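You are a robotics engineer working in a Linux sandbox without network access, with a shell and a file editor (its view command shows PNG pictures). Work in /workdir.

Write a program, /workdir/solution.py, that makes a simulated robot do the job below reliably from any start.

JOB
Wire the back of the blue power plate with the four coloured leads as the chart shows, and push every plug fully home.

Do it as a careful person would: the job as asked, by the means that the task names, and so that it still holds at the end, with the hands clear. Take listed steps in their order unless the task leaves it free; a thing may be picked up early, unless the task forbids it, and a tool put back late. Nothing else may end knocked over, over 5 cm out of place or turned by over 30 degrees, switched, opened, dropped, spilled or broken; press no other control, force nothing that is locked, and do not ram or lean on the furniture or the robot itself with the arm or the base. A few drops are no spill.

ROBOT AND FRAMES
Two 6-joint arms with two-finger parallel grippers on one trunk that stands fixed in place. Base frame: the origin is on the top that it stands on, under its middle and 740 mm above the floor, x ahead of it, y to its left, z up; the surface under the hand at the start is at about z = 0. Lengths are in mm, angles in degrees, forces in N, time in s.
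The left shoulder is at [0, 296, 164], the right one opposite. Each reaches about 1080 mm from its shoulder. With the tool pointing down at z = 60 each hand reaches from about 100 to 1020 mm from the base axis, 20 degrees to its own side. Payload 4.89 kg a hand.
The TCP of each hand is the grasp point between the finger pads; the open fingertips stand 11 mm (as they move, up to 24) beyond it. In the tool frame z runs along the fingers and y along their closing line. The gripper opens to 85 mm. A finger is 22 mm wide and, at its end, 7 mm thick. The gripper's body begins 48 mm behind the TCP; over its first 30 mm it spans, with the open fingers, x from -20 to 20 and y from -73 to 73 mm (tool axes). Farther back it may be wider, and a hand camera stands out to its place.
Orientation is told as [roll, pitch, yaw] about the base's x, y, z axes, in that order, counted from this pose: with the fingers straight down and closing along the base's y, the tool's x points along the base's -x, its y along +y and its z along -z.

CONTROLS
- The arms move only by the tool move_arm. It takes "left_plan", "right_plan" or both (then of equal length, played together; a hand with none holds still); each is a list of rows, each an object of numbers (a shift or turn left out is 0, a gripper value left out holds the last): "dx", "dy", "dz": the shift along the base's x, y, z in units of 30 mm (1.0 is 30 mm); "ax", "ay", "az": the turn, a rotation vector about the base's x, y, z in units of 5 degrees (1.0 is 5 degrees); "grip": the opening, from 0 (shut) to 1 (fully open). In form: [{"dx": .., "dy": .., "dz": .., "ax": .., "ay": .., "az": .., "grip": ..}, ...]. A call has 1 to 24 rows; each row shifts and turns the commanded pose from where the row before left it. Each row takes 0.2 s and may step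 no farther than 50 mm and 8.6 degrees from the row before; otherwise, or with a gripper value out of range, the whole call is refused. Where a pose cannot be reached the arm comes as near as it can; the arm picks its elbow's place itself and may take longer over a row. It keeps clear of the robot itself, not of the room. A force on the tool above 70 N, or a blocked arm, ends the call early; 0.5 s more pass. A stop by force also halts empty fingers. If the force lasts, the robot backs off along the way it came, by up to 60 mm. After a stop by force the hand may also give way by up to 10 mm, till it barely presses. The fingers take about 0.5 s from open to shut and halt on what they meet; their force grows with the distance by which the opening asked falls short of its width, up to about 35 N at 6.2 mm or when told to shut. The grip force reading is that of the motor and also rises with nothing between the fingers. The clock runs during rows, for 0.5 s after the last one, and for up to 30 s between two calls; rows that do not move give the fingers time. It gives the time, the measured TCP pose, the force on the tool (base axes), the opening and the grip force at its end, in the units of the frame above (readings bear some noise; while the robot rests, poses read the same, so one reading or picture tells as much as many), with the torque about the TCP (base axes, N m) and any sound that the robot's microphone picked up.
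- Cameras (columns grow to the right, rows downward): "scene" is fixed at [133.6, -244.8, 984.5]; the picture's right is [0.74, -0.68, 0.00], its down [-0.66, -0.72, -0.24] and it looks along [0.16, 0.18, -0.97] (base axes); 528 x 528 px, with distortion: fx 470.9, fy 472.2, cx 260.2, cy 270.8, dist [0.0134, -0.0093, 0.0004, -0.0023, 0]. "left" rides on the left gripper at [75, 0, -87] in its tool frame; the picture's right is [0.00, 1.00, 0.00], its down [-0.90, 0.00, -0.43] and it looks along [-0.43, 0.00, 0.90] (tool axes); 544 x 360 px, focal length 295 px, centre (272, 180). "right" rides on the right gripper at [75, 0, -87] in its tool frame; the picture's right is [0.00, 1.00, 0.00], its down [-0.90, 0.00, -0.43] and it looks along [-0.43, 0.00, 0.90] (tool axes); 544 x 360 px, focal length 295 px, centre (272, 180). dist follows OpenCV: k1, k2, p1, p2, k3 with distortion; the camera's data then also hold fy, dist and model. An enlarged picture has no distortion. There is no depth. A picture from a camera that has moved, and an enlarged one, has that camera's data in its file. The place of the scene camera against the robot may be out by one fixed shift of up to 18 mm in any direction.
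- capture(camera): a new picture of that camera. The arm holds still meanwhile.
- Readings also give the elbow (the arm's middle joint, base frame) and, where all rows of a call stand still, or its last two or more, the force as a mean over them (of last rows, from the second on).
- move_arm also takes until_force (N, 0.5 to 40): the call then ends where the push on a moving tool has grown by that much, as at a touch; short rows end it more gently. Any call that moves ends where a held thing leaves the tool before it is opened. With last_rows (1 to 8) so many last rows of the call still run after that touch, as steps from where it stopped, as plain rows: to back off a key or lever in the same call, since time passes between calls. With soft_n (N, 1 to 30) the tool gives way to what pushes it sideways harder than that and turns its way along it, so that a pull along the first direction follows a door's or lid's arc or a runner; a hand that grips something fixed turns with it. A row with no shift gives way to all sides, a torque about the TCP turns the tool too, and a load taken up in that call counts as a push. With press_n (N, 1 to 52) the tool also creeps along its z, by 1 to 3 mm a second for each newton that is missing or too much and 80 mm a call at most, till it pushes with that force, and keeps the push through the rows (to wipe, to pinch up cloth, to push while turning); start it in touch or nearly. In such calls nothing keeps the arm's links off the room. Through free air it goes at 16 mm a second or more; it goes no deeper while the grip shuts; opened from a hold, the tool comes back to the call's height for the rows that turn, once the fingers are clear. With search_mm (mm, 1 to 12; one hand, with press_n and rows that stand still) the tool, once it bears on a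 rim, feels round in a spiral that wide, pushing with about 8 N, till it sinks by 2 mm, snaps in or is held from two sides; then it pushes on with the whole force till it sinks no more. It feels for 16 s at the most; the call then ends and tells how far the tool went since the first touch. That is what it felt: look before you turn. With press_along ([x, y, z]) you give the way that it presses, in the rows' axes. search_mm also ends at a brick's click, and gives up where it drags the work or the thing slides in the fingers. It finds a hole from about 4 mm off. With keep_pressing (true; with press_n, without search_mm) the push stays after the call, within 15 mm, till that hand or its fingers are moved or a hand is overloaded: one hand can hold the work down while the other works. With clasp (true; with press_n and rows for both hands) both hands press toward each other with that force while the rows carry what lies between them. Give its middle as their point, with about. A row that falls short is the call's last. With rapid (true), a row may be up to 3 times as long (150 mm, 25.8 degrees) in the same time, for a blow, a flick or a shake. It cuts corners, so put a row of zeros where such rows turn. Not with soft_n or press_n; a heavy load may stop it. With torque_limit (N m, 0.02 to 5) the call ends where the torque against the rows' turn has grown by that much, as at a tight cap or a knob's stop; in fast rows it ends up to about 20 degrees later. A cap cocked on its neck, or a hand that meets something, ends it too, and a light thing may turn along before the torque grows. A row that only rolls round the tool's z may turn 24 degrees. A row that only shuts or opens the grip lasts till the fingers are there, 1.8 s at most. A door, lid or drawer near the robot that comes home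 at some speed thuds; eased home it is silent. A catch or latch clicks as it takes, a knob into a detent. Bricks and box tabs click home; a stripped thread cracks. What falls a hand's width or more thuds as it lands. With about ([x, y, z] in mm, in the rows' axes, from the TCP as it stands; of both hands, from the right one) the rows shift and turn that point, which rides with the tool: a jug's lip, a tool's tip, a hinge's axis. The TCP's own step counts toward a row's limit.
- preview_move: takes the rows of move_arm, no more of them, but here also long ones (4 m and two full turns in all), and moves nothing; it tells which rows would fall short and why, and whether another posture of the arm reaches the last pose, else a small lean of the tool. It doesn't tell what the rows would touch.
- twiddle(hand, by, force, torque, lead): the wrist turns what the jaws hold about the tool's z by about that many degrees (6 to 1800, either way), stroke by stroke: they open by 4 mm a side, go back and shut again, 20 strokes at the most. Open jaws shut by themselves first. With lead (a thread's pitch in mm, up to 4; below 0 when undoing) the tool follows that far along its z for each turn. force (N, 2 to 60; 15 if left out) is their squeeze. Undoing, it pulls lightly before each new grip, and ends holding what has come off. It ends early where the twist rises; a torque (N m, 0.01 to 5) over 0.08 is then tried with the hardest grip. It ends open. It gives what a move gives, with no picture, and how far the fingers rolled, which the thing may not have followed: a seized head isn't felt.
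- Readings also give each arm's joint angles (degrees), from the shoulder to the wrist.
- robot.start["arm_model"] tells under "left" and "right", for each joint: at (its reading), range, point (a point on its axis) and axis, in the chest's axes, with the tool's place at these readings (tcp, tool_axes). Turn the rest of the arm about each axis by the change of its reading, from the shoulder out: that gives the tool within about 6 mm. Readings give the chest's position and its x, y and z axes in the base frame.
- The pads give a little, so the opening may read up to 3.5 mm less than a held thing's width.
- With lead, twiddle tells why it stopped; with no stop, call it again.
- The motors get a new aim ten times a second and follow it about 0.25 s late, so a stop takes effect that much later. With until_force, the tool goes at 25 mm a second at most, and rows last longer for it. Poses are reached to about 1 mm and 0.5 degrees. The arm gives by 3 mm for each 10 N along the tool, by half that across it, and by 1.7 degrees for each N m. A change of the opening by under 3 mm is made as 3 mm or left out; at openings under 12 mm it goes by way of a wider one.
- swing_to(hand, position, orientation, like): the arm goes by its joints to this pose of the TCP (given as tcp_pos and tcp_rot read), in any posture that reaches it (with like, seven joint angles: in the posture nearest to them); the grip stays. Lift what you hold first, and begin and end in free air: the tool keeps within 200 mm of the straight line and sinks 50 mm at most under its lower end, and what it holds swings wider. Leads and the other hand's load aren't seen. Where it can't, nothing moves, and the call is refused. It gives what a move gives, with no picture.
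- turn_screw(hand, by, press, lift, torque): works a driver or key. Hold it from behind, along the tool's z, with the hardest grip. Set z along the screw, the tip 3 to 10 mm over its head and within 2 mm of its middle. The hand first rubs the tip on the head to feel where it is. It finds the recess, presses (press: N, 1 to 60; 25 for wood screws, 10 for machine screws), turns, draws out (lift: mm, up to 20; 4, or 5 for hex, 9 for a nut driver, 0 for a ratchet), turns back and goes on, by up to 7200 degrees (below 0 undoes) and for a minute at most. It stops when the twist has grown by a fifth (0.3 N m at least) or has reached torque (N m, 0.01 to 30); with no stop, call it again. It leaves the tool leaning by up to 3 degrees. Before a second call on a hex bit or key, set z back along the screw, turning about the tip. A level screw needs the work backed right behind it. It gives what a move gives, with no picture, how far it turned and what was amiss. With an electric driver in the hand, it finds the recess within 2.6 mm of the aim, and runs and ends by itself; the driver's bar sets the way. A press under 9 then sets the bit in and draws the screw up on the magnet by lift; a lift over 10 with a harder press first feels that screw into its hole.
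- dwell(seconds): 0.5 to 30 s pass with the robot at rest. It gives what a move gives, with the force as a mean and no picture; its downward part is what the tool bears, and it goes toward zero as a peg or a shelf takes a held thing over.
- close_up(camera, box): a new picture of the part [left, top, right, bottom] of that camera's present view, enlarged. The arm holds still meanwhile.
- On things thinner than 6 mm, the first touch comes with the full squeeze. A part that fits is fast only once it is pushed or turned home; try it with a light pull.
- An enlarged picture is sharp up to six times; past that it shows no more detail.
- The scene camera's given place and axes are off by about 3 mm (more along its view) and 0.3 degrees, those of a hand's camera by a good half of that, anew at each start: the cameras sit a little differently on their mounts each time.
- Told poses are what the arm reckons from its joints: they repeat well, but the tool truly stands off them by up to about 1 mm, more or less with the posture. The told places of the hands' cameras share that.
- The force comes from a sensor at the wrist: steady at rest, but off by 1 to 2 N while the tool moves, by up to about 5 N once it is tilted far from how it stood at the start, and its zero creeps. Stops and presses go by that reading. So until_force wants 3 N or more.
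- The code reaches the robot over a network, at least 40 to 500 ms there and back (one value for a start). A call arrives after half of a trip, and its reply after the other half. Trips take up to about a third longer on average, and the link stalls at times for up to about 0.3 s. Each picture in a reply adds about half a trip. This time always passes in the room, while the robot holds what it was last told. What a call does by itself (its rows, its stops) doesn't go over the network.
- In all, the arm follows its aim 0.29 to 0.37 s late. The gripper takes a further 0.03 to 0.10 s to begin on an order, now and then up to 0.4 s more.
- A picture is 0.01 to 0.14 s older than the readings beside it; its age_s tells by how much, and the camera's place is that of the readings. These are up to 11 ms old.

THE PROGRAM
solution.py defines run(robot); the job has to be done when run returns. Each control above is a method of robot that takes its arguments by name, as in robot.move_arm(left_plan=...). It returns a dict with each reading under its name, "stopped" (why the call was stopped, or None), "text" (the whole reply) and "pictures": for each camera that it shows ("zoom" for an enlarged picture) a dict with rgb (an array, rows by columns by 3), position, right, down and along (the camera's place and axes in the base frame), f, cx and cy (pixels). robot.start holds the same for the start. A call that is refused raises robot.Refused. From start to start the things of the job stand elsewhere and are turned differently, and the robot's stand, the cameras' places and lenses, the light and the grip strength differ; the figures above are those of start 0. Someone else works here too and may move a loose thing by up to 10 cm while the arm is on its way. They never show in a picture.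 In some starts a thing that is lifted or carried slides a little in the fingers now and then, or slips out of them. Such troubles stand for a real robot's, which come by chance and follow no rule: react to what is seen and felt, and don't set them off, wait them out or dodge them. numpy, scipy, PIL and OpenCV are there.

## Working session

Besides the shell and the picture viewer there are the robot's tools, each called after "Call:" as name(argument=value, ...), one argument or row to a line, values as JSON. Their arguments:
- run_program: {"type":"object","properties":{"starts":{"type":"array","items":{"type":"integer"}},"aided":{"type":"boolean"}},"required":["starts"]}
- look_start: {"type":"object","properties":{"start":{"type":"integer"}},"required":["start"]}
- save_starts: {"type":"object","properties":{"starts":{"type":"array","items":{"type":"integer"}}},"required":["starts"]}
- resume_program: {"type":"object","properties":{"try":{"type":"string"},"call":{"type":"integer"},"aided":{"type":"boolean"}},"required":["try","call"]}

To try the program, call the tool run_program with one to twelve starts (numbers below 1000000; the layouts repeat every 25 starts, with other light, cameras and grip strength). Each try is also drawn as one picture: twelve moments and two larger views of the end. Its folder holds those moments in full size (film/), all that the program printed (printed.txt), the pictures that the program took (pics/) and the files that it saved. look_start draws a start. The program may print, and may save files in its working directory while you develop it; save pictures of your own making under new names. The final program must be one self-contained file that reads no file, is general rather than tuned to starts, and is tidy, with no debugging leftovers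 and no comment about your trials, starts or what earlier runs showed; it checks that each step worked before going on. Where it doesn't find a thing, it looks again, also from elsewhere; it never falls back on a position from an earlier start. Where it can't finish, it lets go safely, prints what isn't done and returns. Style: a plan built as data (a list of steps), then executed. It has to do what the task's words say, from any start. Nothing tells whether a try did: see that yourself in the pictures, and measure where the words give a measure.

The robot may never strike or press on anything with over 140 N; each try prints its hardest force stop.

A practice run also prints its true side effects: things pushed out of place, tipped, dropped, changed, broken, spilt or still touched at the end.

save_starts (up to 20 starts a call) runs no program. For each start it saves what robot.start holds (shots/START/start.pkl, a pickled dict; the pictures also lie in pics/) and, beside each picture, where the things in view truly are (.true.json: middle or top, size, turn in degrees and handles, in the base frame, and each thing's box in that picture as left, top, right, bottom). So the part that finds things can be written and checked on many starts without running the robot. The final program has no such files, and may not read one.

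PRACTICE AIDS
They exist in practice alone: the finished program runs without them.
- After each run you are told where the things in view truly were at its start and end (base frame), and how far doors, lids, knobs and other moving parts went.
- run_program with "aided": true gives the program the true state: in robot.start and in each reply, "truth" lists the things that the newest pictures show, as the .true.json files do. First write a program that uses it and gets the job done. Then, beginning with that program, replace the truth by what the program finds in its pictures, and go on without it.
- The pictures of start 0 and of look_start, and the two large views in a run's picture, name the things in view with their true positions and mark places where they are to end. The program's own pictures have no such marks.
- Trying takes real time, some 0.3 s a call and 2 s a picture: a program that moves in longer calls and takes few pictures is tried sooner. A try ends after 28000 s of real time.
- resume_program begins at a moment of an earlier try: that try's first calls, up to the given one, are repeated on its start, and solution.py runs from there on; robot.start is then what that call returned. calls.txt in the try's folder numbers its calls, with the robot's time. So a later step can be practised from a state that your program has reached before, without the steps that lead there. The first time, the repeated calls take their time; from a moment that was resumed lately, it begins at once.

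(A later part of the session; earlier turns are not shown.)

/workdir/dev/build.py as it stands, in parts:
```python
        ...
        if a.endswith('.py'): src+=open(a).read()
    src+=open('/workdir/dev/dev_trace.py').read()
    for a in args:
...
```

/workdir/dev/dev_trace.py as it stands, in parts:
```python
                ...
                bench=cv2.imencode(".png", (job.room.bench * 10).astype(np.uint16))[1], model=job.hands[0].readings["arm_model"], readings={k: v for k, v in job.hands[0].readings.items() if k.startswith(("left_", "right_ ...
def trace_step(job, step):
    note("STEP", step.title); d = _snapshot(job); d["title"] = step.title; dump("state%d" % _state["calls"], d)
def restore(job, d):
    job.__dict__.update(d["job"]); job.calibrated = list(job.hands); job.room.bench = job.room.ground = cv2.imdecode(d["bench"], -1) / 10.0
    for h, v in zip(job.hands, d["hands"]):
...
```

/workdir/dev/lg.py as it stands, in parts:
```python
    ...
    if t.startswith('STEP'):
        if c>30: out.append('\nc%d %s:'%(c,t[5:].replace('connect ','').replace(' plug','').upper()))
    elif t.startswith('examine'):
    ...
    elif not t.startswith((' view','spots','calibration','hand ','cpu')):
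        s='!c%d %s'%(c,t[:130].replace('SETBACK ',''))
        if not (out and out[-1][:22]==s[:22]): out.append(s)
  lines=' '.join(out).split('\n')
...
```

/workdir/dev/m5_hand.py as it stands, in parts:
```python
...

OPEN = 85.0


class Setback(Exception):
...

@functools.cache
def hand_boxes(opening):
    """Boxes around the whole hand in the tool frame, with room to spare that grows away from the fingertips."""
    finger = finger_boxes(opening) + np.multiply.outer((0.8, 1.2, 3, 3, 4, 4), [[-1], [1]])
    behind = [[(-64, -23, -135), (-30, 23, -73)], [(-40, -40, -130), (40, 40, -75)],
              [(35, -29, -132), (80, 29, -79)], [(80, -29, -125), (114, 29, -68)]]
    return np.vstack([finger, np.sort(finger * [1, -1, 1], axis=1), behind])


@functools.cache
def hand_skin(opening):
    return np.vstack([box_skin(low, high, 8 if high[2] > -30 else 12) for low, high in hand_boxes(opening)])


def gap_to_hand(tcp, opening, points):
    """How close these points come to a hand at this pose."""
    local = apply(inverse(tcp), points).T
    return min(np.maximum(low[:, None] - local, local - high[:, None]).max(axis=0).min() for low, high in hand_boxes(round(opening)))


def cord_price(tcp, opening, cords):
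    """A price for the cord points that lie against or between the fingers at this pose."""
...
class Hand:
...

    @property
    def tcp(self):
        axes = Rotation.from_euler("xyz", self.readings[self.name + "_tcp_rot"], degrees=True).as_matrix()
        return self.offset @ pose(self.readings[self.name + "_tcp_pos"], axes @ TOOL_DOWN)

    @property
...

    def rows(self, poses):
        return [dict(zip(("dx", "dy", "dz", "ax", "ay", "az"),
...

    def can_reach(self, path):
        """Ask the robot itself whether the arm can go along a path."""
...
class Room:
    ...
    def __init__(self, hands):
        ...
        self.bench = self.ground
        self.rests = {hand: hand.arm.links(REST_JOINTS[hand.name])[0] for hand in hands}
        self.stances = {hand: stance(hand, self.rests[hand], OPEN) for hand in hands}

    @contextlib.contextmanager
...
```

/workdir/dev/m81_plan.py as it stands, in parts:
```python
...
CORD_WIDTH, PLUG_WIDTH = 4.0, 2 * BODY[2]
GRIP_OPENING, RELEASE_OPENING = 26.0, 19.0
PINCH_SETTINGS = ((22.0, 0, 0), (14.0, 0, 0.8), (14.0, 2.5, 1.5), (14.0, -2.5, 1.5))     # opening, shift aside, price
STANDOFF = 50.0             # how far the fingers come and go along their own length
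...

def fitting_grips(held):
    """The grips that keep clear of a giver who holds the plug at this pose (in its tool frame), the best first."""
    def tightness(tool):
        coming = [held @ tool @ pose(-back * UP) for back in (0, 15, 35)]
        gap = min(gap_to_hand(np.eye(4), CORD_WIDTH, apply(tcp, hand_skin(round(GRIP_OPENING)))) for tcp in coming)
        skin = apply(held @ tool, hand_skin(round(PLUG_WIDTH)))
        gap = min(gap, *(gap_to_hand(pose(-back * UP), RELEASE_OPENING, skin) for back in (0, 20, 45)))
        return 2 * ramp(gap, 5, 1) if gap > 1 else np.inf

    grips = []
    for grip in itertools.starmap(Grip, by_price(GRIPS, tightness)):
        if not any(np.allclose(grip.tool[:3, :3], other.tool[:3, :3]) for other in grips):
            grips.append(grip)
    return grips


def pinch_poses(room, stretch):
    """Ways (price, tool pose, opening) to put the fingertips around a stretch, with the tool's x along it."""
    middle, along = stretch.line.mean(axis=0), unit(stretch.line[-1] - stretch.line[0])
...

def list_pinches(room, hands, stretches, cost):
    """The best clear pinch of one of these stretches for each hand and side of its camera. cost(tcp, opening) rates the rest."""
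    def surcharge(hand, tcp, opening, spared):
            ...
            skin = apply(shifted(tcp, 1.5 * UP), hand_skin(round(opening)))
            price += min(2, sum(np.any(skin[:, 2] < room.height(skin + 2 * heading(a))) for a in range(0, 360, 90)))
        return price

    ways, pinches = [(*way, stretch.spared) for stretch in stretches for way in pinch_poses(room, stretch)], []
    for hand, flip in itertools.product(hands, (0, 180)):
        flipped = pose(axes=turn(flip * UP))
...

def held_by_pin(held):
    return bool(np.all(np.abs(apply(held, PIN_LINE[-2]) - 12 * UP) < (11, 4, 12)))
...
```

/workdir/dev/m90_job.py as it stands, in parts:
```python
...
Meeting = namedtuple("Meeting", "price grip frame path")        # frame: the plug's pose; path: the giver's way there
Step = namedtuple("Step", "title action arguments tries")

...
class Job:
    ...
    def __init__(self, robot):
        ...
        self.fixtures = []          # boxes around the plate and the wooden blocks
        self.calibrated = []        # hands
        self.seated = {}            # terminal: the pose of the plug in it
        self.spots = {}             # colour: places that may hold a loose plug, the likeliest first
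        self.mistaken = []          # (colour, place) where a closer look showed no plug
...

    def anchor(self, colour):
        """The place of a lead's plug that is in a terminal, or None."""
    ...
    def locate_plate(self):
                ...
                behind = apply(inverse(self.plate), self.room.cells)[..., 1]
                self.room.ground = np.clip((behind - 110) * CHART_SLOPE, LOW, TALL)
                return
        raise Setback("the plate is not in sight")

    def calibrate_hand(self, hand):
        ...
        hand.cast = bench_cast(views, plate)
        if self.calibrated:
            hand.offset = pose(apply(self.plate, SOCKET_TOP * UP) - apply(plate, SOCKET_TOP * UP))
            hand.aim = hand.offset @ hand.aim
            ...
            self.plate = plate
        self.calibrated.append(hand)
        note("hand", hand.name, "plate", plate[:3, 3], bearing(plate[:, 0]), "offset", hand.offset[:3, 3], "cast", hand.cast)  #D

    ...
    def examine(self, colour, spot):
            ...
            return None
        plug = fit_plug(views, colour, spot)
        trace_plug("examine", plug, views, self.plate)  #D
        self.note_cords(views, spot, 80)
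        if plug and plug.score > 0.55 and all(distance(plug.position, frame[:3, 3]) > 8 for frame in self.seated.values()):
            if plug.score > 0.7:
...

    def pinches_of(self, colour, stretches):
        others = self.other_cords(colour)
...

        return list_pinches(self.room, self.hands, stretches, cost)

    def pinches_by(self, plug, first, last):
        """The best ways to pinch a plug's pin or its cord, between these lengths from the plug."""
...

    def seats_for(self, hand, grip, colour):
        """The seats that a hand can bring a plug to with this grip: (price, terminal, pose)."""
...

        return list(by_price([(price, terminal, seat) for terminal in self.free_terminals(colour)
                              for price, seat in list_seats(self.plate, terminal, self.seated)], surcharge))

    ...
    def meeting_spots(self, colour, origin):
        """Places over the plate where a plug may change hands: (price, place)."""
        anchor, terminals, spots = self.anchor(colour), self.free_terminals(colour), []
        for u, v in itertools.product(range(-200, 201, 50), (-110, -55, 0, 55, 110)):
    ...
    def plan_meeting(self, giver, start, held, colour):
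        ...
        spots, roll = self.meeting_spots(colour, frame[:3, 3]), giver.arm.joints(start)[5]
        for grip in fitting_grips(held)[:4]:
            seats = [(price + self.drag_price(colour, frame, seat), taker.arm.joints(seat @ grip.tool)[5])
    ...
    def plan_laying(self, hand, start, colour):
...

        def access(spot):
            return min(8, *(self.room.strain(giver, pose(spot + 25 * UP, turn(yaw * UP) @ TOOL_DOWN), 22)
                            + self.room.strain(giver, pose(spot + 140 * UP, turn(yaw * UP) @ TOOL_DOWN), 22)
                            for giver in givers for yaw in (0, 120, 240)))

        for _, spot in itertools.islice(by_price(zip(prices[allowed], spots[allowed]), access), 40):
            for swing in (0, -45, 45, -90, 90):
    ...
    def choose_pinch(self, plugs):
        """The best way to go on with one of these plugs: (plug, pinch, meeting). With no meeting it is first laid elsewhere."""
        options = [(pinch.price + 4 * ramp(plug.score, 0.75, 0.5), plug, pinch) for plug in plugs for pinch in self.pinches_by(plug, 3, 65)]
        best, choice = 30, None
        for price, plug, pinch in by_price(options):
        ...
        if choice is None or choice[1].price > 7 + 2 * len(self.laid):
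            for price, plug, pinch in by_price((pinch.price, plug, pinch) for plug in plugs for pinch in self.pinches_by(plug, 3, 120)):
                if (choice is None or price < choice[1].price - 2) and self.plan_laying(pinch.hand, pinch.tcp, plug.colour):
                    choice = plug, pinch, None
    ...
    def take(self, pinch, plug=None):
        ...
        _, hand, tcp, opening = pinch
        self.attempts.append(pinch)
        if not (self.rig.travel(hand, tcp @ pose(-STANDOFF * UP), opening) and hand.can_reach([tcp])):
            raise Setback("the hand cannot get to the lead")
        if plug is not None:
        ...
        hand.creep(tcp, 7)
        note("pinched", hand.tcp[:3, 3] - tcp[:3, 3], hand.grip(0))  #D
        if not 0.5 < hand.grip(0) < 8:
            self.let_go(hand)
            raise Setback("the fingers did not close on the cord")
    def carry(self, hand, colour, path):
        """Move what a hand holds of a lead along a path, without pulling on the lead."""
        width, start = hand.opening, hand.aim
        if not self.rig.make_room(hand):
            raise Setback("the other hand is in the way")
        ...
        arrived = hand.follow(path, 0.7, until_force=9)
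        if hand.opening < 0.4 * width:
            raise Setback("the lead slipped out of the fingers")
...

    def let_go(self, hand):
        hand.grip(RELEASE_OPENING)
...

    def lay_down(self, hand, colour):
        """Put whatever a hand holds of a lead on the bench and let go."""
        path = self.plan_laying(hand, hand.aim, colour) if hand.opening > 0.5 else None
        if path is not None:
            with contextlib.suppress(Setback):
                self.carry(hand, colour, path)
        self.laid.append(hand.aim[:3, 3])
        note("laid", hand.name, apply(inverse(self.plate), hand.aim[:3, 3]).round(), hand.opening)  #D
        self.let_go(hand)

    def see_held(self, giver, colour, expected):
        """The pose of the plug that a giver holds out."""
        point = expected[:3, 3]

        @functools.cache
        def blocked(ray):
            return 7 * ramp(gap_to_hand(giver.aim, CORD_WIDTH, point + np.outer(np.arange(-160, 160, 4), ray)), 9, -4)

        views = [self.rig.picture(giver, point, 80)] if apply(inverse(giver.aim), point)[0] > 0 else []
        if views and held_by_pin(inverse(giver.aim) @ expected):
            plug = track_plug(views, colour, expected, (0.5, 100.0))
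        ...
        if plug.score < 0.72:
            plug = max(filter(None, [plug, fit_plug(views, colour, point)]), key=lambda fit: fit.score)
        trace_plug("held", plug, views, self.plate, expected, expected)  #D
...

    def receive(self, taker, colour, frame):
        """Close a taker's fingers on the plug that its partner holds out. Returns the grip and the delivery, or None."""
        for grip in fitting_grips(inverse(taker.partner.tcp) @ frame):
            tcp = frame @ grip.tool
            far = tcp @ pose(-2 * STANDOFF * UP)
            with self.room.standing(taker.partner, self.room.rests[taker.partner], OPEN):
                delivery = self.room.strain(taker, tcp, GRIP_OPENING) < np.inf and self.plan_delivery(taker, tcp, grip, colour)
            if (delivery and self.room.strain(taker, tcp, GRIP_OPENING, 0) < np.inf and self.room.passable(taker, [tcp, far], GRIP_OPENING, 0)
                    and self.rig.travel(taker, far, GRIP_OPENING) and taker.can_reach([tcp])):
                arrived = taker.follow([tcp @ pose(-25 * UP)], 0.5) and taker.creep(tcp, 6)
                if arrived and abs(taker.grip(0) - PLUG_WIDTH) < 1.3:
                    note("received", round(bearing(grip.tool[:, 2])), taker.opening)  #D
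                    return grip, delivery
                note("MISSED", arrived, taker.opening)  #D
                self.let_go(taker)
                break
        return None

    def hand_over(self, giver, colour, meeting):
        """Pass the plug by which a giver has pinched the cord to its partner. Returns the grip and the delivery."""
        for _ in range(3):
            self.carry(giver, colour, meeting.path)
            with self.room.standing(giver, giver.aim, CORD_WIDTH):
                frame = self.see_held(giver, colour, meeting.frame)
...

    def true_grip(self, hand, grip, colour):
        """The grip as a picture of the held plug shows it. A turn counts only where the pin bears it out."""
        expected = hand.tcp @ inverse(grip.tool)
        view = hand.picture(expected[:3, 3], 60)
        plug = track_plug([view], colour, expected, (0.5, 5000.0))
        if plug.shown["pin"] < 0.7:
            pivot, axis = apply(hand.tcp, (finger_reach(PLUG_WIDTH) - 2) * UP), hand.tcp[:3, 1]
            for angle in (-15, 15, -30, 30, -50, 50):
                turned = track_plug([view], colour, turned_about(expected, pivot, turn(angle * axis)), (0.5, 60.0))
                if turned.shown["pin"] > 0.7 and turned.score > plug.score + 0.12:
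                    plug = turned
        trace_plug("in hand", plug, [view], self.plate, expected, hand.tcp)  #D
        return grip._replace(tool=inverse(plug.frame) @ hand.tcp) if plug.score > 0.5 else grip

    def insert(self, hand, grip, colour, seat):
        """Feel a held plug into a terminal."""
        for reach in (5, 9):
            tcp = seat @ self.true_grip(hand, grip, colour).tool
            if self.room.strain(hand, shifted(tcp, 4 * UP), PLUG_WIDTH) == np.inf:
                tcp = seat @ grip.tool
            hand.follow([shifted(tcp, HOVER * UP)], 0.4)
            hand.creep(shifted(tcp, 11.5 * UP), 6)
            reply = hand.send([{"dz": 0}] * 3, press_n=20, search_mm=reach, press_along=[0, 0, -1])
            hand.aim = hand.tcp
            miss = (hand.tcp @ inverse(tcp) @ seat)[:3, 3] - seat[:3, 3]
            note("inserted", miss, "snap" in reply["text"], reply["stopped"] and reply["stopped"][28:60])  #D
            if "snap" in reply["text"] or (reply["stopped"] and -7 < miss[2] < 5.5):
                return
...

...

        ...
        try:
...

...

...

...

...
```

```bash
cd /workdir/dev; cat > q.py <<'E'
from load import *
r='015_start17'
J=getjob(r,sorted(int(re.findall(r'state(\d+)',f)[0]) for f in glob.glob(rundir(r)+'/state*.pkl'))[5]); J.mind_plugs()
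L=J.hands[0]; print(L.arm.base,L.arm.upper,L.arm.fore,L.arm.offset,L.arm.wrist,L.arm.tool,L.arm.limits.ravel())
for u,v in ((-250,-120),(-150,-120),(-88,0),(0,-120),(88,0)):
    p=apply(J.plate,(u,v,40 if abs(v)>70 or abs(u)>140 else 90)); out=unit((p-L.arm.base)*[1,1,0])
    for lean in (0,30):
        R=turn(-lean*np.cross(UP,out)); t=pose(p,R@TOOL_DOWN); j=L.arm.joints(t)
        print(u,v,lean,t[:3,2],j if j is None else (j.round(),np.round(list(J.room.margins(L,j,t,22,25)))))
im=(np.clip(J.room.ground,0,100)*2.5).astype(np.uint8)[::-1,::-1]; cv2.imwrite('../v/a.png',im[150:650])
E
python3 q.py
```

```text
[ 59.9 419.9 164. ] 425.04925683305277 392.0303986829567 134.03304 100.03810000000001 242.04420000000002 [-170.  170.  -95.  112.    2.  164.  -66.  273. -170.  170. -175.  175.]
-250 -120 0 [ 0.  0. -1.] (array([ 66.,  38.,  85., 123.,  90.,  66.]), array([ 63.,  16.,  81., 286., 185., 537.,   0., -44.]))
-250 -120 30 [ 0.11 -0.49 -0.87] (array([ 64.,  35., 108., 172.,  83.,  65.]), array([ 47.,   7.,  53., 286., 189., 658.,   0., -22.]))
-150 -120 0 [ 0.  0. -1.] (array([ 69.,  51.,  62., 113.,  90.,  69.]), array([  40.,   16.,   67.,  294.,  180.,  451.,    0., -129.]))
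-150 -120 30 [ 0.1  -0.49 -0.87] (array([ 67.,  44.,  90., 163.,  84.,  69.]), array([ 62.,   8.,  71., 290., 191., 569.,   0., -97.]))
-88 0 0 [ 0.  0. -1.] (array([63., 66., 24., 90., 90., 63.]), array([  2.,  15.,  45., 316., 167., 371.,   0., -84.]))
-88 0 30 [ 0.16 -0.48 -0.87] (array([ 62.,  50.,  68., 148.,  85.,  63.]), array([  46.,    8.,   67.,  305.,  193.,  482.,    0., -110.]))
0 -120 0 [ 0.  0. -1.] None
0 -120 30 [ 0.08 -0.49 -0.87] (array([ 71.,  62.,  53., 145.,  85.,  72.]), array([  31.,    8.,   52.,  300.,  192.,  441.,    0., -139.]))
88 0 0 [ 0.  0. -1.] None
88 0 30 [ 0.13 -0.48 -0.87] None
```

View /workdir/runs/015_start17/film/00_0s.png

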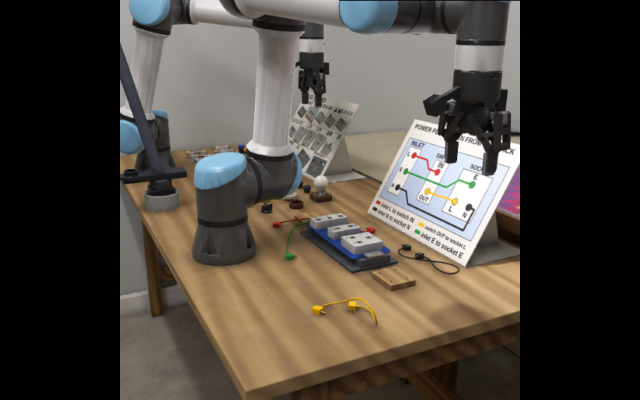

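```bash
cd /workdir/dev; cat > e.py <<'E'
from sub import *
cut('m5_hand.py','def gap_to_hand(','def cord_price','''@functools.cache
def hand_field(opening):
    """The gap to the hand, up to 40 mm, at each mm of a box in its tool frame."""
    field = np.full(FIELD_SIZE, 40, np.int8)
    for box in hand_boxes(opening):
        x, y, z = (np.clip(np.maximum(low - np.arange(size), np.arange(size) - high), -40, 40).round().astype(np.int8)
                   for low, high, size in zip(*(box - FIELD_CORNER), FIELD_SIZE))
        np.minimum(field, np.maximum.outer(np.maximum.outer(x, y), z), out=field)
    return field


def gap_to_hand(tcp, opening, points):
    """How close these points come to a hand at this pose."""
    cells = np.rint(apply(inverse(tcp), points) - FIELD_CORNER).astype(int)
    return float(hand_field(round(opening)).take(np.ravel_multi_index(cells.T, FIELD_SIZE, mode="clip")).min())


''')
sub('m5_hand.py','''OPEN = 85.0
''','''OPEN = 85.0
FIELD_CORNER, FIELD_SIZE = (-105, -125, -175), (260, 251, 240)      # a box that holds the whole hand, in its tool frame
''')
sub('m5_hand.py','''        self.rests = {hand: hand.arm.links(REST_JOINTS[hand.name])[0] for hand in hands}
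        self.stances = {hand: stance(hand, self.rests[hand], OPEN) for hand in hands}
''','''        self.rests, self.stances = {}, {}
        for hand in hands:
            self.set_rest(hand, REST_JOINTS[hand.name][0])

    def set_rest(self, hand, swing):
        """Have a hand rest with its arm swung this far round."""
        self.rests[hand] = hand.arm.links((swing, *REST_JOINTS[hand.name][1:]))[0]
        self.stances[hand] = stance(hand, self.rests[hand], OPEN)
''')
cut('m81_plan.py','def fitting_grips(','def pinch_poses','''def fitting_grips(held):
    """The grips that keep clear of a giver who holds the plug at this pose (in its tool frame), the best first."""
    def tightness(tool):
        gap = np.inf
        for giver, back, taker, behind in HANDOVER_MOMENTS:
            gap = min(gap, gap_to_hand(inverse(held @ tool @ pose(-behind * UP)) @ pose(-back * UP), giver, hand_skin(round(taker))))
            if gap < 1:
                return np.inf
        return 2 * ramp(gap, 5, 1)

    known = []
    for price, tool in by_price(GRIPS, tightness):
        if not any(np.allclose(tool[:3, :3], axes) for axes in known):
            known.append(tool[:3, :3])
            yield Grip(price, tool)


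''')
sub('m81_plan.py','''GRIP_OPENING, RELEASE_OPENING = 26.0, 19.0
''','''GRIP_OPENING, RELEASE_OPENING = 23.0, 19.0
HANDOVER_MOMENTS = ([(CORD_WIDTH, 0, GRIP_OPENING, back) for back in (0, 15, 35)]       # each hand's opening and way back
                    + [(RELEASE_OPENING, back, PLUG_WIDTH, 0) for back in (0, 20, 45)])
''')
sub('m81_plan.py','''def list_pinches(room, hands, stretches, cost):
    """The best clear pinch of one of these stretches for each hand and side of its camera. cost(tcp, opening) rates the rest."""''','''def list_pinches(room, hands, stretches, cost, plug=None):
    """The best clear pinch of one of these stretches for each hand and side of its camera.

    cost(tcp, opening) rates what else is in the way. If a plug is given, the other hand should be able to get at it.
    """''')
sub('m81_plan.py','''for a in range(0, 360, 90)))
        return price
''','''for a in range(0, 360, 90)))
            if plug is not None:
                price += min(next(fitting_grips(once_pinched(inverse(tcp) @ plug.frame)), Grip(5, None)).price, 5)
        return price
''')
F='m90_job.py'
sub(F,'def pinches_of(self, colour, stretches):','def pinches_of(self, colour, stretches, plug=None):')
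sub(F,'return list_pinches(self.room, self.hands, stretches, cost)','return list_pinches(self.room, self.hands, stretches, cost, plug)')
cut(F,'    def pinches_by(','    def seats_for','''    def stretches_by(self, plug, length):
        """A plug's pin, and pieces of its cord up to this far from the plug."""
        self.mind_plugs(but=plug.position)
        own, core, pin = self.cords_of([plug.colour], [plug.frame]), apply(plug.frame, PLUG_CORE), apply(plug.frame, PIN_LINE)
        line = trace_cord(own, plug.frame, length)
        own = np.vstack([own, line[cdist(line, own).min(axis=1, initial=99) > 3]])
        stretches = [Stretch(0, pin, (8, 9.5, 5, 2), np.vstack([own, core]))]
        for k in range(1, len(line) - 7, 2):
            piece = line[k:k + 8]
            bend = gap_to_segment(piece, piece[0], piece[-1]).max()
            stretches.append(Stretch(1.5 + k / 6 + bend / 2, piece, (0,), np.vstack([own[cdist(own, piece).min(axis=1) > 5], core, pin[::2]])))
        return stretches

''')
sub(F,'for grip in fitting_grips(held)[:4]:','for grip in itertools.islice(fitting_grips(held), 4):')
sub(F,'''plug, pinch) for plug in plugs for pinch in self.pinches_by(plug, 3, 65)]''','''plug, pinch)
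                   for plug in plugs for pinch in self.pinches_of(plug.colour, self.stretches_by(plug, 65), plug)]''')
sub(F,'''by_price((pinch.price, plug, pinch) for plug in plugs for pinch in self.pinches_by(plug, 3, 120)):''','''by_price((pinch.price, plug, pinch) for plug in plugs
                                               for pinch in self.pinches_of(plug.colour, self.stretches_by(plug, 120))):''')
sub(F,'''                self.room.ground = np.clip((behind - 110) * CHART_SLOPE, LOW, TALL)
''','''                self.room.ground = np.clip((behind - 110) * CHART_SLOPE, LOW, TALL)
                right = self.hands[1]
                self.room.set_rest(right, np.clip(bearing(self.plate[:3, 3] - right.arm.base) - 130, -150, -80))
''')
cut(F,'        plug = fit_plug(views, colour, spot)\n','        trace_plug("examine"','''        plain = without_lookalikes(views, colour, self.plate, self.chart)
        for view, frame in itertools.product(plain, self.seated.values()):
            view.hide(apply(frame, box_corners(*PLUG_BOXES[0])))
        plug = fit_plug(views, colour, spot, plain)
''')
sub(F,'if plug and plug.score > 0.55 and all(distance(plug.position, frame[:3, 3]) > 8 for','if plug and plug.score > 0.55 and all(distance(plug.position, frame[:3, 3]) > 11 for')
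sub(F,'fit_plug(views, colour, point)]','fit_plug(views, colour, point, views)]')
sub(F,'''        note("pinched", hand.tcp[:3, 3] - tcp[:3, 3], hand.grip(0))  #D
        if not 0.5 < hand.grip(0) < 8:''','''        hand.grip(0)
        note("pinched", hand.tcp[:3, 3] - tcp[:3, 3], hand.opening)  #D
        if not hand.holding:''')
sub('m5_hand.py','''    def rows(self, poses):''','''    @property
    def holding(self):
        return self.opening > 0.5

    def rows(self, poses):''')
sub(F,'''        width, start = hand.opening, hand.aim
''','''        start = hand.aim
''')
sub(F,'if hand.opening < 0.4 * width:','if not hand.holding:')
cut(F,'    def lay_down(','    def see_held','''    def lay_down(self, hand, colour):
        """Put whatever a hand holds of a lead on the bench, or as low as it gets, and let go."""
        self.rig.make_room(hand)
        with self.room.standing(hand.partner, hand.partner.aim, hand.partner.opening):
            path = self.plan_laying(hand, hand.aim, colour) if hand.holding else None
            if path is not None:
                with contextlib.suppress(Setback):
                    self.carry(hand, colour, path)
            lower = [shifted(hand.aim, -drop * UP) for drop in range(0, 200, 5)]
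            clear = list(itertools.takewhile(lambda tcp: self.room.strain(hand, shifted(tcp, -12 * UP), RELEASE_OPENING) < np.inf, lower))
            if hand.holding and len(clear) > 2:
                hand.follow(clear[-1:], 0.5, until_force=5)
            self.laid.append(hand.aim[:3, 3])
            note("laid", hand.name, apply(inverse(self.plate), hand.aim[:3, 3]).round(), hand.opening)  #D
            self.let_go(hand)

''')
sub(F,'if views and held_by_pin(inverse(giver.aim) @ expected):','if views and held_by_pin(inverse(giver.aim) @ expected) and abs(giver.opening - CORD_WIDTH) < 0.5:')
cut(F,'    def receive(','    def hand_over','''    def receive(self, taker, colour, frame):
        """Close a taker's fingers on the plug that its partner holds out. Returns the grip and the delivery, or None."""
        giver, room = taker.partner, self.room
        for grip in fitting_grips(inverse(giver.tcp) @ frame):
            tcp = frame @ grip.tool
            far = tcp @ pose(-2 * STANDOFF * UP)
            if room.strain(taker, tcp, GRIP_OPENING, 0) == np.inf or not room.passable(taker, [tcp, far], GRIP_OPENING, 0):
                continue
            with room.standing(giver, room.rests[giver], OPEN):
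                delivery = self.plan_delivery(taker, tcp, grip, colour)
            with room.standing(taker, tcp, PLUG_WIDTH):
                free_to_go = delivery and room.route(giver, self.way_back(giver), room.rests[giver], OPEN)
            if free_to_go and self.rig.travel(taker, far, GRIP_OPENING) and taker.can_reach([tcp]):
                arrived = taker.follow([tcp @ pose(-25 * UP)], 0.5) and taker.creep(tcp, 6)
                if arrived and abs(taker.grip(0) - PLUG_WIDTH) < 1.3:
                    note("received", round(bearing(grip.tool[:, 2])), taker.opening)  #D
                    return grip, delivery
                note("MISSED", arrived, taker.opening)  #D
                self.let_go(taker)
                break
        return None

''')
cut(F,'    def let_go(','    def lay_down','''    def way_back(self, hand):
        """The pose to which a hand can draw back along its fingers."""
        ways = [hand.aim @ pose(-back * UP) for back in (2 * STANDOFF, STANDOFF, 25)]
        return next((way for way in ways if self.room.passable(hand, [ways[-1], way], RELEASE_OPENING, 0)), ways[-1])

    def let_go(self, hand):
        hand.grip(max(RELEASE_OPENING, hand.opening + 5))
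        hand.follow([self.way_back(hand)], 0.4)

''')
cut(F,'    def true_grip(','    def press_home','''    def true_grip(self, hand, grip, colour):
        """The grip as a picture of the held plug shows it."""
        expected = hand.tcp @ inverse(grip.tool)
        view = hand.picture(expected[:3, 3], 60)
        plug = track_plug([view], colour, expected, (0.5, 5000.0))
        trace_plug("in hand", plug, [view], self.plate, expected, hand.tcp)  #D
        return grip._replace(tool=inverse(plug.frame) @ hand.tcp) if plug.score > 0.45 else grip

    def insert(self, hand, grip, colour, seat):
        """Feel a held plug into a terminal, and push till it holds there."""
        for reach in (5, 9):
            tcp = seat @ self.true_grip(hand, grip, colour).tool
            if self.room.strain(hand, shifted(tcp, 4 * UP), PLUG_WIDTH) == np.inf:
                tcp = seat @ grip.tool
            hand.follow([shifted(tcp, HOVER * UP)], 0.4)
            hand.creep(shifted(tcp, 11.5 * UP), 6)
            felt = hand.press(20, search_mm=reach)
            if "sank" in felt and hand.tcp[2, 3] > tcp[2, 3] + 3:
                hand.press(42)
            proud = hand.tcp[2, 3] - tcp[2, 3]
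            note("inserted", hand.tcp[:3, 3] - tcp[:3, 3], "snap" in felt, "sank" in felt or None)  #D
            if "snap" in felt or ("sank" in felt and -7 < proud < 5.5):
                return
            hand.follow([shifted(hand.aim, (HOVER - proud) * UP)], 0.3)
            hand.aim = hand.tcp
        raise Setback("the plug does not go in")

''')
sub('m5_hand.py','''    def can_reach(self, path):''','''    def press(self, force, **options):
        """Push straight down. Returns the robot's account of what it felt."""
        reply = self.send([{"dz": 0}] * 5, press_n=force, press_along=[0, 0, -1], **options)
        self.aim = self.tcp
        return reply["text"]

    def can_reach(self, path):''')
sub(F,'''hand.send([{"dz": 0}] * 6, press_n=50)''','hand.press(50)')
sub('t8.py','J.pinches_by(p,3,65)','J.pinches_of(colour,J.stretches_by(p,65),p)')
E
python3 e.py; grep -h "search_mm" ../runs/01[357]*/log.txt | sed -E 's/.* o [0-9.]+ //; s/[0-9.]+/N/g; s/\((left|right) hand\)//' | sort | uniq -c | sort -rn | cut -c1-330
```

```text
      8 the right tool went since the first touch: [-N, -N, -N] heard: snap stopped in row N : it sank and bears again, or is held from two sides; the commanded pose is now the measured one
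      7 the right tool went since the first touch: [N, N, -N] heard: snap stopped in row N : it sank and bears again, or is held from two sides; the commanded pose is now the measured one
      6 the right tool went since the first touch: [-N, -N, -N] stopped in row N : it sank and bears again, or is held from two sides; the commanded pose is now the measured one
      5 the right tool went since the first touch: [-N, N, -N] stopped in row N : it sank and bears again, or is held from two sides; the commanded pose is now the measured one
      4 the right tool went since the first touch: [N, -N, -N] stopped in row N : it sank and bears again, or is held from two sides; the commanded pose is now the measured one
      4 the left tool went since the first touch: [-N, -N, -N] heard: snap stopped in row N : it sank and bears again, or is held from two sides; the commanded pose is now the measured one
      3 the right tool went since the first touch: [N, N, -N] stopped in row N : it sank and bears again, or is held from two sides; the commanded pose is now the measured one
      3 the right tool went since the first touch: [N, -N, -N] heard: snap stopped in row N : it sank and bears again, or is held from two sides; the commanded pose is now the measured one
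      3 the right tool went since the first touch: [-N, N, -N] heard: snap stopped in row N : it sank and bears again, or is held from two sides; the commanded pose is now the measured one
      2 the left tool went since the first touch: [N, N, -N] heard: snap stopped in row N : it sank and bears again, or is held from two sides; the commanded pose is now the measured one
      2 the left tool went since the first touch: [-N, N, -N] heard: snap stopped in row N : it sank and bears again, or is held from two sides; the commanded pose is now the measured one
      1 the right tool went since the first touch: [-N, -N, -N]
      1 the left tool went since the first touch: [N, N, -N] stopped in row N : it sank and bears again, or is held from two sides; the commanded pose is now the measured one
      1 the left tool went since the first touch: [N, -N, -N] stopped in row N : it sank and bears again, or is held from two sides; the commanded pose is now the measured one
      1 the left tool went since the first touch: [-N, -N, -N] stopped in row N : it sank and bears again, or is held from two sides; the commanded pose is now the measured one
```

```bash
cd /workdir/dev; cat > e.py <<'E'
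from sub import *
F='m90_job.py'
sub(F,'''            return self.lay_down(holder, colour)
''','''            self.lay_down(holder, colour)
            raise Setback("the plug could only be laid in a handier place")
''')
sub(F,'''        """Take up a loose plug of a lead and put it home in its terminal, or else in a handier place."""''','''        """Take up a loose plug of a lead and put it home in its terminal."""''')
sub(F,'''        self.seated[terminal] = seat
        self.let_go(holder)
''','''        self.seated[terminal] = seat
        self.laid.clear()
        self.let_go(holder)
''')
sub(F,'''        seat = self.seated.pop(terminal)
''','''        if terminal not in self.seated:
            raise Setback("no plug is in it")
        seat = self.seated.pop(terminal)
''')
sub(F,'"title action arguments tries")','"title action arguments tries vital", defaults=((), 2, False))')
cut(F,'    def connect(',None,'''    def connect(self, colour, count):
        """See to it that this many plugs of a lead are in their terminals."""
        for _ in range(len(self.free_terminals(colour)) + count - 2):
            self.plug_in(colour)

    def finish(self):
        self.mind_plugs()
        if not all([self.rig.make_room(hand) for hand in self.hands]):
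            raise Setback("a hand is not clear")

    def plan(self):
        """The steps of the job. The wiring comes round again for any plug that was missed or has come out."""
        prepare = ([Step("raise the arms", self.rig.clear_start), Step("find the plate", self.locate_plate, vital=True)]
                   + [Step(f"calibrate the {hand.name} hand", self.calibrate_hand, (hand,), 3, True) for hand in self.hands]
                   + [Step("map the bench", self.map_bench, vital=True)])
        wire = [Step(f"connect plug {count} of the {colour} lead", self.connect, (colour, count), 5) for colour in WIRING for count in (1, 2)]
        check = [Step("look the plate over", self.inspect_plate)]
        press = [Step(f"push home the plug of {terminal}", self.confirm, (terminal,)) for terminal in TERMINALS]
        return prepare + wire + check + wire + press + wire + press


def attempt(step):
    """Try a step as often as it allows. Returns why it did not work, or None."""
    for _ in range(step.tries):
        trace_step(step)  #D
        try:
            return step.action(*step.arguments)
        except Setback as setback:
            note("SETBACK", setback)  #D
            reason = setback
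    return reason


def run(robot):
    job, outcomes = Job(robot), {}
    _state["job"] = job  #D
    for step in job.plan():
        if skip_step(job, step): continue  #D
        outcomes[step.title] = attempt(step)
        if step.vital and outcomes[step.title]:
            outcomes["wire the plate"] = "it could not be begun"
            break
    outcomes["draw the hands clear"] = attempt(Step("draw the hands clear", job.finish))
    for title, reason in outcomes.items():
        if reason:
            print(f"Not done: {title} ({reason}).")
''')
sub(F,'''    def finish(self):''','''    def confirm(self, terminal):
        """Push a plug home once more, if any lead was handled since its last push."""
        if terminal not in self.pushed:
            self.press_home(terminal)

    def finish(self):''')
sub(F,'''        self.spots = {} ''','''        self.pushed = set()         # terminals whose plugs were felt to be home since a lead was last handled
        self.spots = {} ''')
sub(F,'''        self.attempts.append(pinch)
''','''        self.attempts.append(pinch)
        self.pushed.clear()
''')
sub(F,'''                    raise Setback("the plug stands proud of its terminal")
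''','''                    raise Setback("the plug stands proud of its terminal")
                self.pushed.add(terminal)
''')
s=open(F).read(); s=s.replace('''        if self.calibrated:
''','''        if hand is self.hands[1]:
''').replace('''        self.calibrated.append(hand)
''','').replace('''        self.calibrated = []        # hands
''','').replace('self.calibrated','self.hands'); open(F,'w').write(s)
cut(F,'        def access(spot):','        for _, spot in itertools.islice(by_price(zip','''        def access(spot):
            return min(8, *(lean / 20 + sum(self.room.strain(giver, pose(spot + z * UP, leaning(giver, spot, lean, yaw)), 22) for z in (30, 140))
                            for giver in givers for lean in (0, 25) for yaw in (0, 120, 240)))

''')
sub('m81_plan.py','''def held_by_pin(''','''def leaning(hand, point, lean, yaw):
    """Tool axes for a hand whose fingers lean away from its arm's base, toward a point."""
    return turn(lean * unit(np.cross(point - hand.arm.base, UP))) @ turn(yaw * UP) @ TOOL_DOWN


def held_by_pin(''')
sub('dev_trace.py','''def trace_step(job, step):
''','''def trace_step(step):
    job = _state["job"]
    if _state.get("last") == _state["calls"] and step.title.startswith("push") and step.arguments[0] in job.pushed: return
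    if step.title.startswith("connect") and len(job.free_terminals(step.arguments[0])) + step.arguments[1] <= 2: return
    _state["last"] = _state["calls"]
''')
sub('dev_trace.py','job.calibrated = list(job.hands); ','job.room.set_rest(job.hands[1], np.clip(bearing(job.plate[:3, 3] - job.hands[1].arm.base) - 130, -150, -80)); ')
sub('lg.py','''t[5:].replace('connect ','').replace(' plug','').upper()))''','''re.sub(r'connect plug (\\d) of the (\\w+) lead',r'\\2\\1',t[5:]).upper()) if not t[5:].startswith('push') else '')''')
sub('lg.py',"""t[:130].replace('SETBACK ',''))""","""t[:130].replace('SETBACK ',''))
        if 'handier' in s: continue""")
E
python3 e.py; python3 build.py; ls ../runs/015_start17/state*; python3 lg.py 015_start17 | cut -c1-150
```

```text
2106 lines
../runs/015_start17/state0.pkl
../runs/015_start17/state106.pkl
../runs/015_start17/state13.pkl
../runs/015_start17/state185.pkl
../runs/015_start17/state2.pkl
../runs/015_start17/state23.pkl
../runs/015_start17/state248.pkl
../runs/015_start17/state318.pkl
../runs/015_start17/state35.pkl
../runs/015_start17/state354.pkl
../runs/015_start17/state390.pkl
../runs/015_start17/state4.pkl
../runs/015_start17/state441.pkl
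../runs/015_start17/state540.pkl
../runs/015_start17/state573.pkl
../runs/015_start17/state611.pkl
../runs/015_start17/state641.pkl
../runs/015_start17/state671.pkl
../runs/015_start17/state701.pkl
015_start17 
c35 CONNECT YELLOW PLUG 1: ex24:0.79(271,-137,6) ex27:0.84(256,-204,6) {6.4 R Y 45.0 camA pick 1.75 [271 -138 6] -> socket L az -135} {0.96 R Y 105.0 
c106 CONNECT YELLOW PLUG 2: ex48:0.76(127,-127,9)~ {None} {6.71 R Y 90.0 camA pick 0.56 [128 -127 10] -> [40 100 8] az -114} ex52:0.84(42,103,9)~ {10.
c185 CONNECT YELLOW PLUG 2: ex75:0.76(65,-129,7)~ {None} {17.43 R Z 75.0 camB pick 10.45 [65 -129 8] -> [40 100 11] az -114} ex79:none <c227  85.1 hea
c248 CONNECT BLACK PLUG 1: ex103:0.67(133,122,7) ex106:0.77(76,127,5) {None} {1.84 R Y 82.5 camB pick 0.31 [76 127 6] -> [320 10 8] az 149} ex110:0.70
c318 CONNECT BLACK PLUG 2: ex127:0.35(129,38,16)~ ex130:0.23(-116,30,92)~ ex133:0.33(-98,-28,71) !c354 no loose black plug is in sight 
c354 CONNECT BLACK PLUG 2: ex145:0.21(-125,-45,2) ex148:0.38(130,39,12) ex151:0.21(-114,8,104)~ !c390 no loose black plug is in sight 
c390 CONNECT RED PLUG 1: ex163:0.80(-207,-99,4) ex166:0.84(-59,109,5) {6.06 R Y 67.5 camB pick 3.84 [-60 109 6] -> inlet L az 120} {5.07 R Y 105.0 cam
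c441 CONNECT RED PLUG 2: ex180:0.80(-222,-71,8) {None} {7.36 R Y 135.0 camB pick 1.37 [-223 -72 8] -> [-200 100 8] az -91} ex184:0.80(-207,100,9)~ {No
c540 CONNECT RED PLUG 2: ex214:0.79(27,116,8)~ {None} {4.87 R Y 90.0 camB pick 0.38 [27 117 8] -> [40 115 8] az -177} !c573 the fingers did not close 
c573 CONNECT GREEN PLUG 1: ex227:0.57(-111,80,10)~ ex230:0.76(4,-153,5) {10.13 R Y 52.5 camA pick 5.21 [-111 80 10] -> socket E az 45} !c611 the finge
c611 CONNECT GREEN PLUG 1: ex243:0.76(4,-153,5) ex246:0.50(-108,78,6) {None} {None} !c641 the fingers cannot get at the plug 
c641 CONNECT GREEN PLUG 2: ex258:0.78(4,-153,5) ex261:0.50(-108,78,6) {None} {None} !c671 the fingers cannot get at the plug 
c671 CONNECT GREEN PLUG 2: ex273:0.76(4,-153,6) ex276:0.49(-108,78,7)~ {None} {None} !c701 the fingers cannot get at the plug 
c701 DRAW THE HANDS CLEAR:
```

```bash
cd /workdir/dev; cat > q.py <<'E'
from load import *
import multiprocessing as mp
def one(a):
    colour,first=a
    J=getjob('015_start17',35); J.pushed=set(); J.laid=[]; J.cords={c:np.zeros((0,3)) for c in WIRING}; J.spots={colour:[]}
    if first: J.seated[first]=seat_frame(J.plate,first,-90*-cord_side(first))
    J.mind_plugs(); L,R=J.hands; out=[colour,first]
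    g=[g for g in GRIPS if g.price==0][0]
    out+=[[h.name for h in J.hands if J.seats_for(h,g,colour)]]
    t=time.time(); path=J.plan_laying(R,pose(apply(J.plate,(60,-110,150)),TOOL_DOWN),colour)
    if path is None: return out+['nolay']
    p=path[-1][:3,3]*[1,1,0]+6*UP; out+=[apply(inverse(J.plate),p).round()[:2],'%.0fs'%(time.time()-t)]
    for yaw in (0,120,240):
        plug=Plug(colour,pose(p,turn(yaw*UP)),dict(body=1,boot=1,pin=1,colour=1)); t=time.time()
        import load; load.trace_choice=lambda *a:0
        try:
            _,k,m=J.choose_pinch([plug]); out+=['%s%.1f'%(k.hand.name[0],k.price),m and ('m%.1f'%m.price,apply(inverse(J.plate),m.frame[:3,3]).round()[:2].tolist())]
        except Setback as e: out+=[str(e)]
        out+=['%.0fs'%(time.time()-t)]
    return out
with mp.Pool(2) as P:
    for o in P.imap(one,[(c,f) for c in ('yellow','black') for f in (None,*WIRING[c])]): print(*o,flush=True)
E
export OMP_NUM_THREADS=1 OPENBLAS_NUM_THREADS=1; time python3 q.py
```

```text
yellow None ['right'] [-180.   70.] 1s l3.0 ('m5.3', [-50.0, 55.0]) 3s l3.2 ('m5.1', [-50.0, 55.0]) 4s l2.0 ('m6.5', [-150.0, 55.0]) 5s
yellow switch OUT ['right'] [ 40. 115.] 0s r0.0 None 1s r0.9 None 1s r0.0 None 1s
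yellow socket L ['right'] [ 140. -140.] 0s r1.7 ('m13.7', [0.0, 55.0]) 2s r4.5 ('m13.7', [0.0, 55.0]) 4s r1.7 ('m13.1', [0.0, 55.0]) 1s
black None ['left', 'right'] [200. 100.] 1s r0.0 ('m9.5', [0.0, -0.0]) 2s r2.1 ('m10.7', [0.0, -0.0]) 2s r0.0 ('m9.1', [0.0, -0.0]) 2s
black inlet N ['right'] [-180.   70.] 1s l3.0 ('m6.7', [-50.0, 55.0]) 1s l3.2 ('m6.5', [0.0, -0.0]) 3s l3.0 ('m7.7', [-50.0, 55.0]) 4s
black socket N ['left', 'right'] [ 260. -110.] 1s r0.0 ('m10.8', [0.0, -0.0]) 3s r1.0 ('m11.4', [0.0, -0.0]) 3s r0.0 ('m10.0', [0.0, -0.0]) 3s
real	0m28.161s
user	0m49.214s
sys	0m0.309s
```

```bash
cd /workdir/dev; cat > e.py <<'E'
from sub import *
F='m90_job.py'
sub(F,'''    def anchor(self, colour):''','''    def next_terminals(self, colour):
        """Where a lead's next plug may go. A terminal that one arm hardly reaches comes first, while the lead is loose."""
        spans = {name: max(distance(apply(self.plate, TERMINALS[name]), hand.arm.base) for hand in self.hands)
                 for name in self.free_terminals(colour)}
        return [max(spans, key=spans.get)] if max(spans.values()) > 900 else list(spans)

    def anchor(self, colour):''')
sub(F,'for terminal in self.free_terminals(colour)\n','for terminal in self.next_terminals(colour)\n')
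sub(F,'anchor, terminals, spots = self.anchor(colour), self.free_terminals(colour), []','anchor, terminals, spots = self.anchor(colour), self.next_terminals(colour), []')
E
python3 e.py; python3 build.py
```

```text
2112 lines
```

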